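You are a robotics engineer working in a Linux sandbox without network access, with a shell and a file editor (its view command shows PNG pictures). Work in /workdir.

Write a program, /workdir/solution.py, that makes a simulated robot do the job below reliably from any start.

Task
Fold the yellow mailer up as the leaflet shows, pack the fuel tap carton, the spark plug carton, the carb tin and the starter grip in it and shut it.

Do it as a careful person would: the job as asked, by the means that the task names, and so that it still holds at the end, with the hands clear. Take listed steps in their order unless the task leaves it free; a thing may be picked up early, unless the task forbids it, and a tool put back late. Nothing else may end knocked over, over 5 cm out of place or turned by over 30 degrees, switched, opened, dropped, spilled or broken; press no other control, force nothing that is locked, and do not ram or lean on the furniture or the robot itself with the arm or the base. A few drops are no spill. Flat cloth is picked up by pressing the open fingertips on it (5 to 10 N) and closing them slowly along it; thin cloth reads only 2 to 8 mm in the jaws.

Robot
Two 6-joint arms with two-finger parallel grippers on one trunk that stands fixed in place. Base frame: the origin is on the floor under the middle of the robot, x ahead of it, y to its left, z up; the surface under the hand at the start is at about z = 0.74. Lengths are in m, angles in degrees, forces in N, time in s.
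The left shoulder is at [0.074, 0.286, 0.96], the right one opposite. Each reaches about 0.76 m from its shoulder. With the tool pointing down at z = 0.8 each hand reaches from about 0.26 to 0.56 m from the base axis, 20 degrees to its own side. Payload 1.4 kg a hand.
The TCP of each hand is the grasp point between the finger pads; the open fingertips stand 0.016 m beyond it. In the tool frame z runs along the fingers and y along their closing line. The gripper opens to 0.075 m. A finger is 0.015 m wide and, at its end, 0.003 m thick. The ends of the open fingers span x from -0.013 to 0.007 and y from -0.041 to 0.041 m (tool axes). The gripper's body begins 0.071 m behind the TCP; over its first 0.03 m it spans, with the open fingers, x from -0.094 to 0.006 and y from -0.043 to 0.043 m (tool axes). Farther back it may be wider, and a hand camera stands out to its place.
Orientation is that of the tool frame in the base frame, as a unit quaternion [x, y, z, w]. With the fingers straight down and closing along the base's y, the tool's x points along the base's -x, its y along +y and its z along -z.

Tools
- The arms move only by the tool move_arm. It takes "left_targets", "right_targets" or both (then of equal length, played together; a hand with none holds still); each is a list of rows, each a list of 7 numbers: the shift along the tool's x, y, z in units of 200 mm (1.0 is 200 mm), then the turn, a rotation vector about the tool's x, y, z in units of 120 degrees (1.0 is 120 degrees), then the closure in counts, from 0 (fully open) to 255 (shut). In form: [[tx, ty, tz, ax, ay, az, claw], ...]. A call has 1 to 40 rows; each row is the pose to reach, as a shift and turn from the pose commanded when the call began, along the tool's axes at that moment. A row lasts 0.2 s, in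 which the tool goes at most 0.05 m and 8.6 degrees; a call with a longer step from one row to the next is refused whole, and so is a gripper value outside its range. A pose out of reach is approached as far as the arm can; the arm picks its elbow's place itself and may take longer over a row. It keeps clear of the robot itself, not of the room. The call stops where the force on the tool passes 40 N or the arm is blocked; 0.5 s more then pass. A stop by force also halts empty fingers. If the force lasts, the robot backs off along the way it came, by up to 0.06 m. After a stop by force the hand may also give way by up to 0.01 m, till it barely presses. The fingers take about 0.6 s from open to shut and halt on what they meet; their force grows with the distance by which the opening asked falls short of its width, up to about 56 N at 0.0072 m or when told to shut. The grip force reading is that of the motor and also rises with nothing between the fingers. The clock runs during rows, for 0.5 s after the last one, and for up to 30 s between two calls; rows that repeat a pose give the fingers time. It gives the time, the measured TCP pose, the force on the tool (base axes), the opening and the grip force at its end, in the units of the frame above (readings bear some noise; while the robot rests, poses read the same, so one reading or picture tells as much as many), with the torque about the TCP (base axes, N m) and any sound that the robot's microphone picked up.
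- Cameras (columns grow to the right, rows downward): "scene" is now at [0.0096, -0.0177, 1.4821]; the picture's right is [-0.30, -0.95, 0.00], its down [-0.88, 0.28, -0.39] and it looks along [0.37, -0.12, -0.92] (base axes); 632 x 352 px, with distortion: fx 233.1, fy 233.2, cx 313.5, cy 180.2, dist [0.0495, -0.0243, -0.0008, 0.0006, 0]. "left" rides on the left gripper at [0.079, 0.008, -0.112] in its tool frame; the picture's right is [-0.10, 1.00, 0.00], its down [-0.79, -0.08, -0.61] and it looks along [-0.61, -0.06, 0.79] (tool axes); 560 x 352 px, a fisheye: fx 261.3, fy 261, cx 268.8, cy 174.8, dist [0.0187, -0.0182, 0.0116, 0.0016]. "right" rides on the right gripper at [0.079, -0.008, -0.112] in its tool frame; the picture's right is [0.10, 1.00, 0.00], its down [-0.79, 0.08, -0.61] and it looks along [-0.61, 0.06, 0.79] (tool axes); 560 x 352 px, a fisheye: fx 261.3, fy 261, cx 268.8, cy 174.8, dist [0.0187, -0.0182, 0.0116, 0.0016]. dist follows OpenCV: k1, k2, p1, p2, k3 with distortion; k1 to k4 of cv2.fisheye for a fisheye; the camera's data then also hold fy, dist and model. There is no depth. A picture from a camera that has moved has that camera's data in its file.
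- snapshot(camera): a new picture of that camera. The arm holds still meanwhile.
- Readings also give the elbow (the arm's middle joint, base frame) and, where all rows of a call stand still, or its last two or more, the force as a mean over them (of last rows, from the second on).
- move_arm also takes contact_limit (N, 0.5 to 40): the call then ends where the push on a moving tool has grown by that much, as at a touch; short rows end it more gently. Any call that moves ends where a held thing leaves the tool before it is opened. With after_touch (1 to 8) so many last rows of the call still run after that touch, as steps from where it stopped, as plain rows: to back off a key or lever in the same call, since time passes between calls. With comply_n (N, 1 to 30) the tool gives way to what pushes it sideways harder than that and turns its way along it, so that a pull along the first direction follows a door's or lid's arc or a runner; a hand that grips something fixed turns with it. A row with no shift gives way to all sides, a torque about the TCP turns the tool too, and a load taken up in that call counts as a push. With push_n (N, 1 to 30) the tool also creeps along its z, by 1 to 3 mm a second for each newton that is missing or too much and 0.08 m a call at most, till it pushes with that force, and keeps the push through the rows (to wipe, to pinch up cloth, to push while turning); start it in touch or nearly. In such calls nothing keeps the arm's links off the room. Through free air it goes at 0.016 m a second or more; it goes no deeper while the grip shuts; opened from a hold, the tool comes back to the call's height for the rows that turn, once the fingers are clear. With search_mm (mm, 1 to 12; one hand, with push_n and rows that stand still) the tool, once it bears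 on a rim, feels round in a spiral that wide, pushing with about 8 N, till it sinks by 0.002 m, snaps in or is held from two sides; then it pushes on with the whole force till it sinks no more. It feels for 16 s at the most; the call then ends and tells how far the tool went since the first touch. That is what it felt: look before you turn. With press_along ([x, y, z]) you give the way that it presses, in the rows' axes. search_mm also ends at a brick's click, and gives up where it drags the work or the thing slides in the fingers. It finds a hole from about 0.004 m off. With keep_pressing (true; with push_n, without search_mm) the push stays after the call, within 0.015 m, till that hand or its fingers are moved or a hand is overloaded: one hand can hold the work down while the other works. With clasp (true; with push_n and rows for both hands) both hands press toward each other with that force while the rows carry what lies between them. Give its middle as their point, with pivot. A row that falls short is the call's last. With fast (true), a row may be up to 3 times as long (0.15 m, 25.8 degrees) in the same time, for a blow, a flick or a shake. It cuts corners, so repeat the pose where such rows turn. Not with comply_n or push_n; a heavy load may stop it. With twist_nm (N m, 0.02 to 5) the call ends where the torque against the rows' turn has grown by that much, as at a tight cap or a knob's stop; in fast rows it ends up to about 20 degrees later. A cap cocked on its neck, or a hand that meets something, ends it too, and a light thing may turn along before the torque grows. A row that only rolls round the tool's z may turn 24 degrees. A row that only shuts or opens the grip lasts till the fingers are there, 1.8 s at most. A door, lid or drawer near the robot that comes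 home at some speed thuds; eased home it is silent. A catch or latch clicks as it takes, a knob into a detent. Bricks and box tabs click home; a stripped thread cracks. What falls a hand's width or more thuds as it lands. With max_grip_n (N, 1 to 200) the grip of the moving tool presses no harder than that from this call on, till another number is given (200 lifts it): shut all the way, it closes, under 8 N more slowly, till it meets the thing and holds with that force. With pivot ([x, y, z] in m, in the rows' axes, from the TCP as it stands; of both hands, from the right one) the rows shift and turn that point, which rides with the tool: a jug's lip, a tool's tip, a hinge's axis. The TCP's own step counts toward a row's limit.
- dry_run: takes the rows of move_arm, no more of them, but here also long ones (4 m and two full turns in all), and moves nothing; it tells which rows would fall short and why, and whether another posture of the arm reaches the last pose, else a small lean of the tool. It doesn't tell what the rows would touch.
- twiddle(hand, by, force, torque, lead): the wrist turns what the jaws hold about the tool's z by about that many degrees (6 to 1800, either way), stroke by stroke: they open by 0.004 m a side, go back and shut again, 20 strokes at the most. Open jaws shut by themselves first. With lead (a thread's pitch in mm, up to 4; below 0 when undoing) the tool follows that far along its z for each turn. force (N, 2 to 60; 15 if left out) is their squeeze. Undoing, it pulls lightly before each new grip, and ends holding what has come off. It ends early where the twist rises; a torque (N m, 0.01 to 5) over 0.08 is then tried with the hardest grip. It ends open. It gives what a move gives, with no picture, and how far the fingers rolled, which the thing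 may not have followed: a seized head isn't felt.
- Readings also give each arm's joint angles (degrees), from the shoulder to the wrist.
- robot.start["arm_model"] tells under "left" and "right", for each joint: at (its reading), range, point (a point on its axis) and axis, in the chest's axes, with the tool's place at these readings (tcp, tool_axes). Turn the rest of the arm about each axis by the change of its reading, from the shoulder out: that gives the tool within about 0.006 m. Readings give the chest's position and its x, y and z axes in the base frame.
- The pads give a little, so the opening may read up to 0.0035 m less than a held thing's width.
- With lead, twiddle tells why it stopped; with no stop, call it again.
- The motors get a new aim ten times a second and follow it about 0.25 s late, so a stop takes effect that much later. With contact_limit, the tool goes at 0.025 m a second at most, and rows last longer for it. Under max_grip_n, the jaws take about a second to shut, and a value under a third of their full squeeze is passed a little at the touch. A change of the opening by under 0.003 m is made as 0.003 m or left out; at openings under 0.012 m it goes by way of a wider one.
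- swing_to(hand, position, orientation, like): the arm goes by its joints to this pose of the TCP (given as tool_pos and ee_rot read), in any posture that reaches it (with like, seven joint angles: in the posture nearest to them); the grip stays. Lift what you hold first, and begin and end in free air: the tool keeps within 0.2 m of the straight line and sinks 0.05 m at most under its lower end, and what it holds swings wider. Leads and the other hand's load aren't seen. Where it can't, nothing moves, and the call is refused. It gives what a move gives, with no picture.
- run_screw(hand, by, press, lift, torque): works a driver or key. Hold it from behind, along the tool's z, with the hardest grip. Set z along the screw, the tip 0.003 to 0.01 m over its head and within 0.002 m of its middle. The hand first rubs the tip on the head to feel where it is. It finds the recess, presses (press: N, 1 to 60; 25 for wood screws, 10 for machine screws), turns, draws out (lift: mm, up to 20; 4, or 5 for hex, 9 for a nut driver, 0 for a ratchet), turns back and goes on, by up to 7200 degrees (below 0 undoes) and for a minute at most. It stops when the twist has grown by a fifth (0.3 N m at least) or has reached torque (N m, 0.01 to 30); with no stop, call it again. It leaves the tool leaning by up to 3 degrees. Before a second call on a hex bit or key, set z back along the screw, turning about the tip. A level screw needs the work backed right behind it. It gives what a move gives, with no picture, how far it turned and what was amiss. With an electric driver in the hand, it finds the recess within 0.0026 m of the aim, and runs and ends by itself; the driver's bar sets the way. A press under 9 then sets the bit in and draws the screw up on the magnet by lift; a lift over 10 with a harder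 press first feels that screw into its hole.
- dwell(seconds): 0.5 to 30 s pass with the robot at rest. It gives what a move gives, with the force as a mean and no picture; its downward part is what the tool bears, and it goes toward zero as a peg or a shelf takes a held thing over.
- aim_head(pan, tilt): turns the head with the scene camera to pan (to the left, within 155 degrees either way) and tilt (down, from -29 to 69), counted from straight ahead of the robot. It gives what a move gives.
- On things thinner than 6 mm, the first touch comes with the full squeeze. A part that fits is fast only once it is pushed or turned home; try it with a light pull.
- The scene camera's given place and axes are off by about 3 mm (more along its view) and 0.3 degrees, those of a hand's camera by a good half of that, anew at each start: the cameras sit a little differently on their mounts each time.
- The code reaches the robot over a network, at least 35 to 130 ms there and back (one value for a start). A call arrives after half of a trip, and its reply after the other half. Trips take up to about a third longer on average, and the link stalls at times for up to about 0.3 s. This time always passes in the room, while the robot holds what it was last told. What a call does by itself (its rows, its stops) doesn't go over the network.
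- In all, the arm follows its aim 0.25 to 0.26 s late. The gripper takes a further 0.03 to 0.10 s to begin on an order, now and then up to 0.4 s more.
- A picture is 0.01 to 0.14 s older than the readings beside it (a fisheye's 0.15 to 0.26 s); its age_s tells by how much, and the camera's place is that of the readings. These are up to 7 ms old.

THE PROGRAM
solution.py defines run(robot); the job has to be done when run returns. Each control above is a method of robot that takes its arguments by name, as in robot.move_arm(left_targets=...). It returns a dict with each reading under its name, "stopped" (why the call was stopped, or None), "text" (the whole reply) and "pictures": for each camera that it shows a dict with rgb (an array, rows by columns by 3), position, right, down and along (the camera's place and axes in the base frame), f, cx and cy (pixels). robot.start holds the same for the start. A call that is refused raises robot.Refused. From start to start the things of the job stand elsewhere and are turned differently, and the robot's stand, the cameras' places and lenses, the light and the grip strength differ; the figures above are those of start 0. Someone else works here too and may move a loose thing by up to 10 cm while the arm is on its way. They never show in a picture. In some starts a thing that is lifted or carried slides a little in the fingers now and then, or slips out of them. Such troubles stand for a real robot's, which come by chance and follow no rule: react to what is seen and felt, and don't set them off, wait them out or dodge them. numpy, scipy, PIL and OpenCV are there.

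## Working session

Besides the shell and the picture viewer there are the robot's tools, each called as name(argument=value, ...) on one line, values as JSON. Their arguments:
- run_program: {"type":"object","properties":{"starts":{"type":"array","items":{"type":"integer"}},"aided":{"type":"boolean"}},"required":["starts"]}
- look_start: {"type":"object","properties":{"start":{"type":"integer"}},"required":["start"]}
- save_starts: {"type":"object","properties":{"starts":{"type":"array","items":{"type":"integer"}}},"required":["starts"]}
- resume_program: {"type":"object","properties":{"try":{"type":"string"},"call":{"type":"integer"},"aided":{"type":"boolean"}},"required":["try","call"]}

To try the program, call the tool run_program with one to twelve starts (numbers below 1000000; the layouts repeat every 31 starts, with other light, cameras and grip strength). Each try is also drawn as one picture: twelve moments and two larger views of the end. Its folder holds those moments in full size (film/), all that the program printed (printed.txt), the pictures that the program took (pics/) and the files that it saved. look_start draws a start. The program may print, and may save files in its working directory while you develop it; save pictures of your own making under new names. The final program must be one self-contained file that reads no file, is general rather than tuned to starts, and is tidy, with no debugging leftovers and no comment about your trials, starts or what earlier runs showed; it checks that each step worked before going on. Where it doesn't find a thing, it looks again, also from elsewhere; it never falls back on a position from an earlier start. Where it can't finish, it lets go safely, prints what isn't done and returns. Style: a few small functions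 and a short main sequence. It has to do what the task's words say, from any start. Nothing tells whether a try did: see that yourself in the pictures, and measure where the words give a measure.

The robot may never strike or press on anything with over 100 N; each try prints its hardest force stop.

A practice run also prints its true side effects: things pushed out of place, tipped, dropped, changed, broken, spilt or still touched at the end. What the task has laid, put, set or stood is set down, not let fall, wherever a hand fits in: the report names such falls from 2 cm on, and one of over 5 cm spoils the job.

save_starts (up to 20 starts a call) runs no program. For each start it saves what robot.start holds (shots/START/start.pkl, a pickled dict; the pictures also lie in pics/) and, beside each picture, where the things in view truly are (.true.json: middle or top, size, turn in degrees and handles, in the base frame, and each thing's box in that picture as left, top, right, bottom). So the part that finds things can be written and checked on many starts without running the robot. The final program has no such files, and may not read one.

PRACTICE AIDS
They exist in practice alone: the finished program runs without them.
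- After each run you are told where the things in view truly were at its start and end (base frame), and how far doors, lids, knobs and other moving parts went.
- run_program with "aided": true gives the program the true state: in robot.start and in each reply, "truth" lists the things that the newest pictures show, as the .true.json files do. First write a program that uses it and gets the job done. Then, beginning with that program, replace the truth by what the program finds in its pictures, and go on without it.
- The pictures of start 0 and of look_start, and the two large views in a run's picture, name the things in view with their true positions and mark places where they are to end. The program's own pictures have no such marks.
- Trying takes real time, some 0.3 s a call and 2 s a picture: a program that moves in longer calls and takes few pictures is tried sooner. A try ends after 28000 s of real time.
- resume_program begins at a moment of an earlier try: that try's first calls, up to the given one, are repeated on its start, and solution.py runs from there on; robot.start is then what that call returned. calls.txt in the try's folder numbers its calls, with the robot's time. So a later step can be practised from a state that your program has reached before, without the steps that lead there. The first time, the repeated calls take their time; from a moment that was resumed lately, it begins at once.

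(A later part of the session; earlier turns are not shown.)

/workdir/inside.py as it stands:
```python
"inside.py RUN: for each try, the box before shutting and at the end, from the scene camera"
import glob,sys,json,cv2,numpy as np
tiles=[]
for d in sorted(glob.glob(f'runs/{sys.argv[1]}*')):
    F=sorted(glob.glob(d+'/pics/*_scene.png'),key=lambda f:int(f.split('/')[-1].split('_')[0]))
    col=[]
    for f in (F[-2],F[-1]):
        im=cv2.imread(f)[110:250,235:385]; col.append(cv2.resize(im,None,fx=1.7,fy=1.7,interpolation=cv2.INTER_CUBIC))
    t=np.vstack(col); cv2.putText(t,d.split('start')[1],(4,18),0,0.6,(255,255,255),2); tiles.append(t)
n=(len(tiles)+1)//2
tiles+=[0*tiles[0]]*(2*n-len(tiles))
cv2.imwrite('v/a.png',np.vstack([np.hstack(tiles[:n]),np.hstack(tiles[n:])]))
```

```bash
cd /workdir && cmp solution.py sol_096.py && echo same && wc -l solution.py && python3 leaftrack.py 098 | sed 's/(np[^c]*c-/ c-/'; python3 inside.py 098; ls -la v/a.png
```

```text
same
1680 solution.py
098_start123456  c-005:(0.0, 0.0) last 620
098_start4036  c-005:(0.0, 0.0) last 600
098_start4038  c-005:(0.0, 0.0) last 618
098_start4042  c-005:(0.0, 0.0) last 641
098_start4044  c-005:(0.0, 0.0) last 639
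098_start4047  c-005:(0.0, 0.0) last 587
098_start4048  c-005:(0.0, 0.0) last 658
098_start4050  c-004:(0.0, 0.0) last 597
098_start51234  c-005:(0.0, 0.0) last 629
098_start654321  c-005:(0.0, 0.0) last 595
098_start77777  c-004:(0.0, 0.0) last 599
098_start900001  c-005:(0.0, 0.0) last 616
-rw-r--r-- 1 agent agent 1755055 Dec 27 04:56 v/a.png
```

View /workdir/v/a.png

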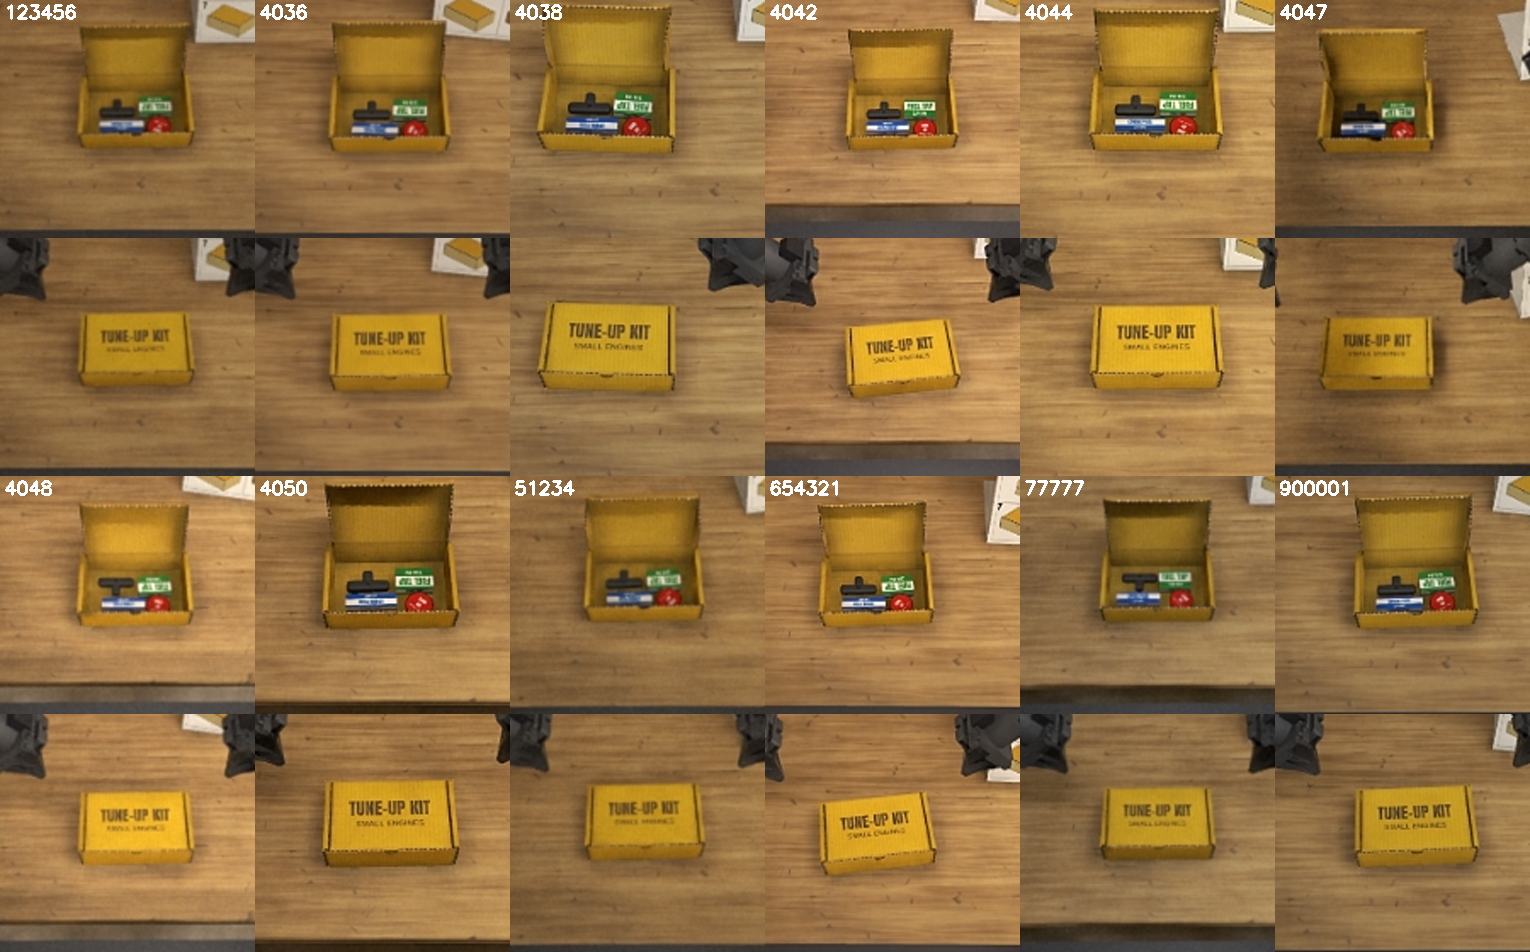

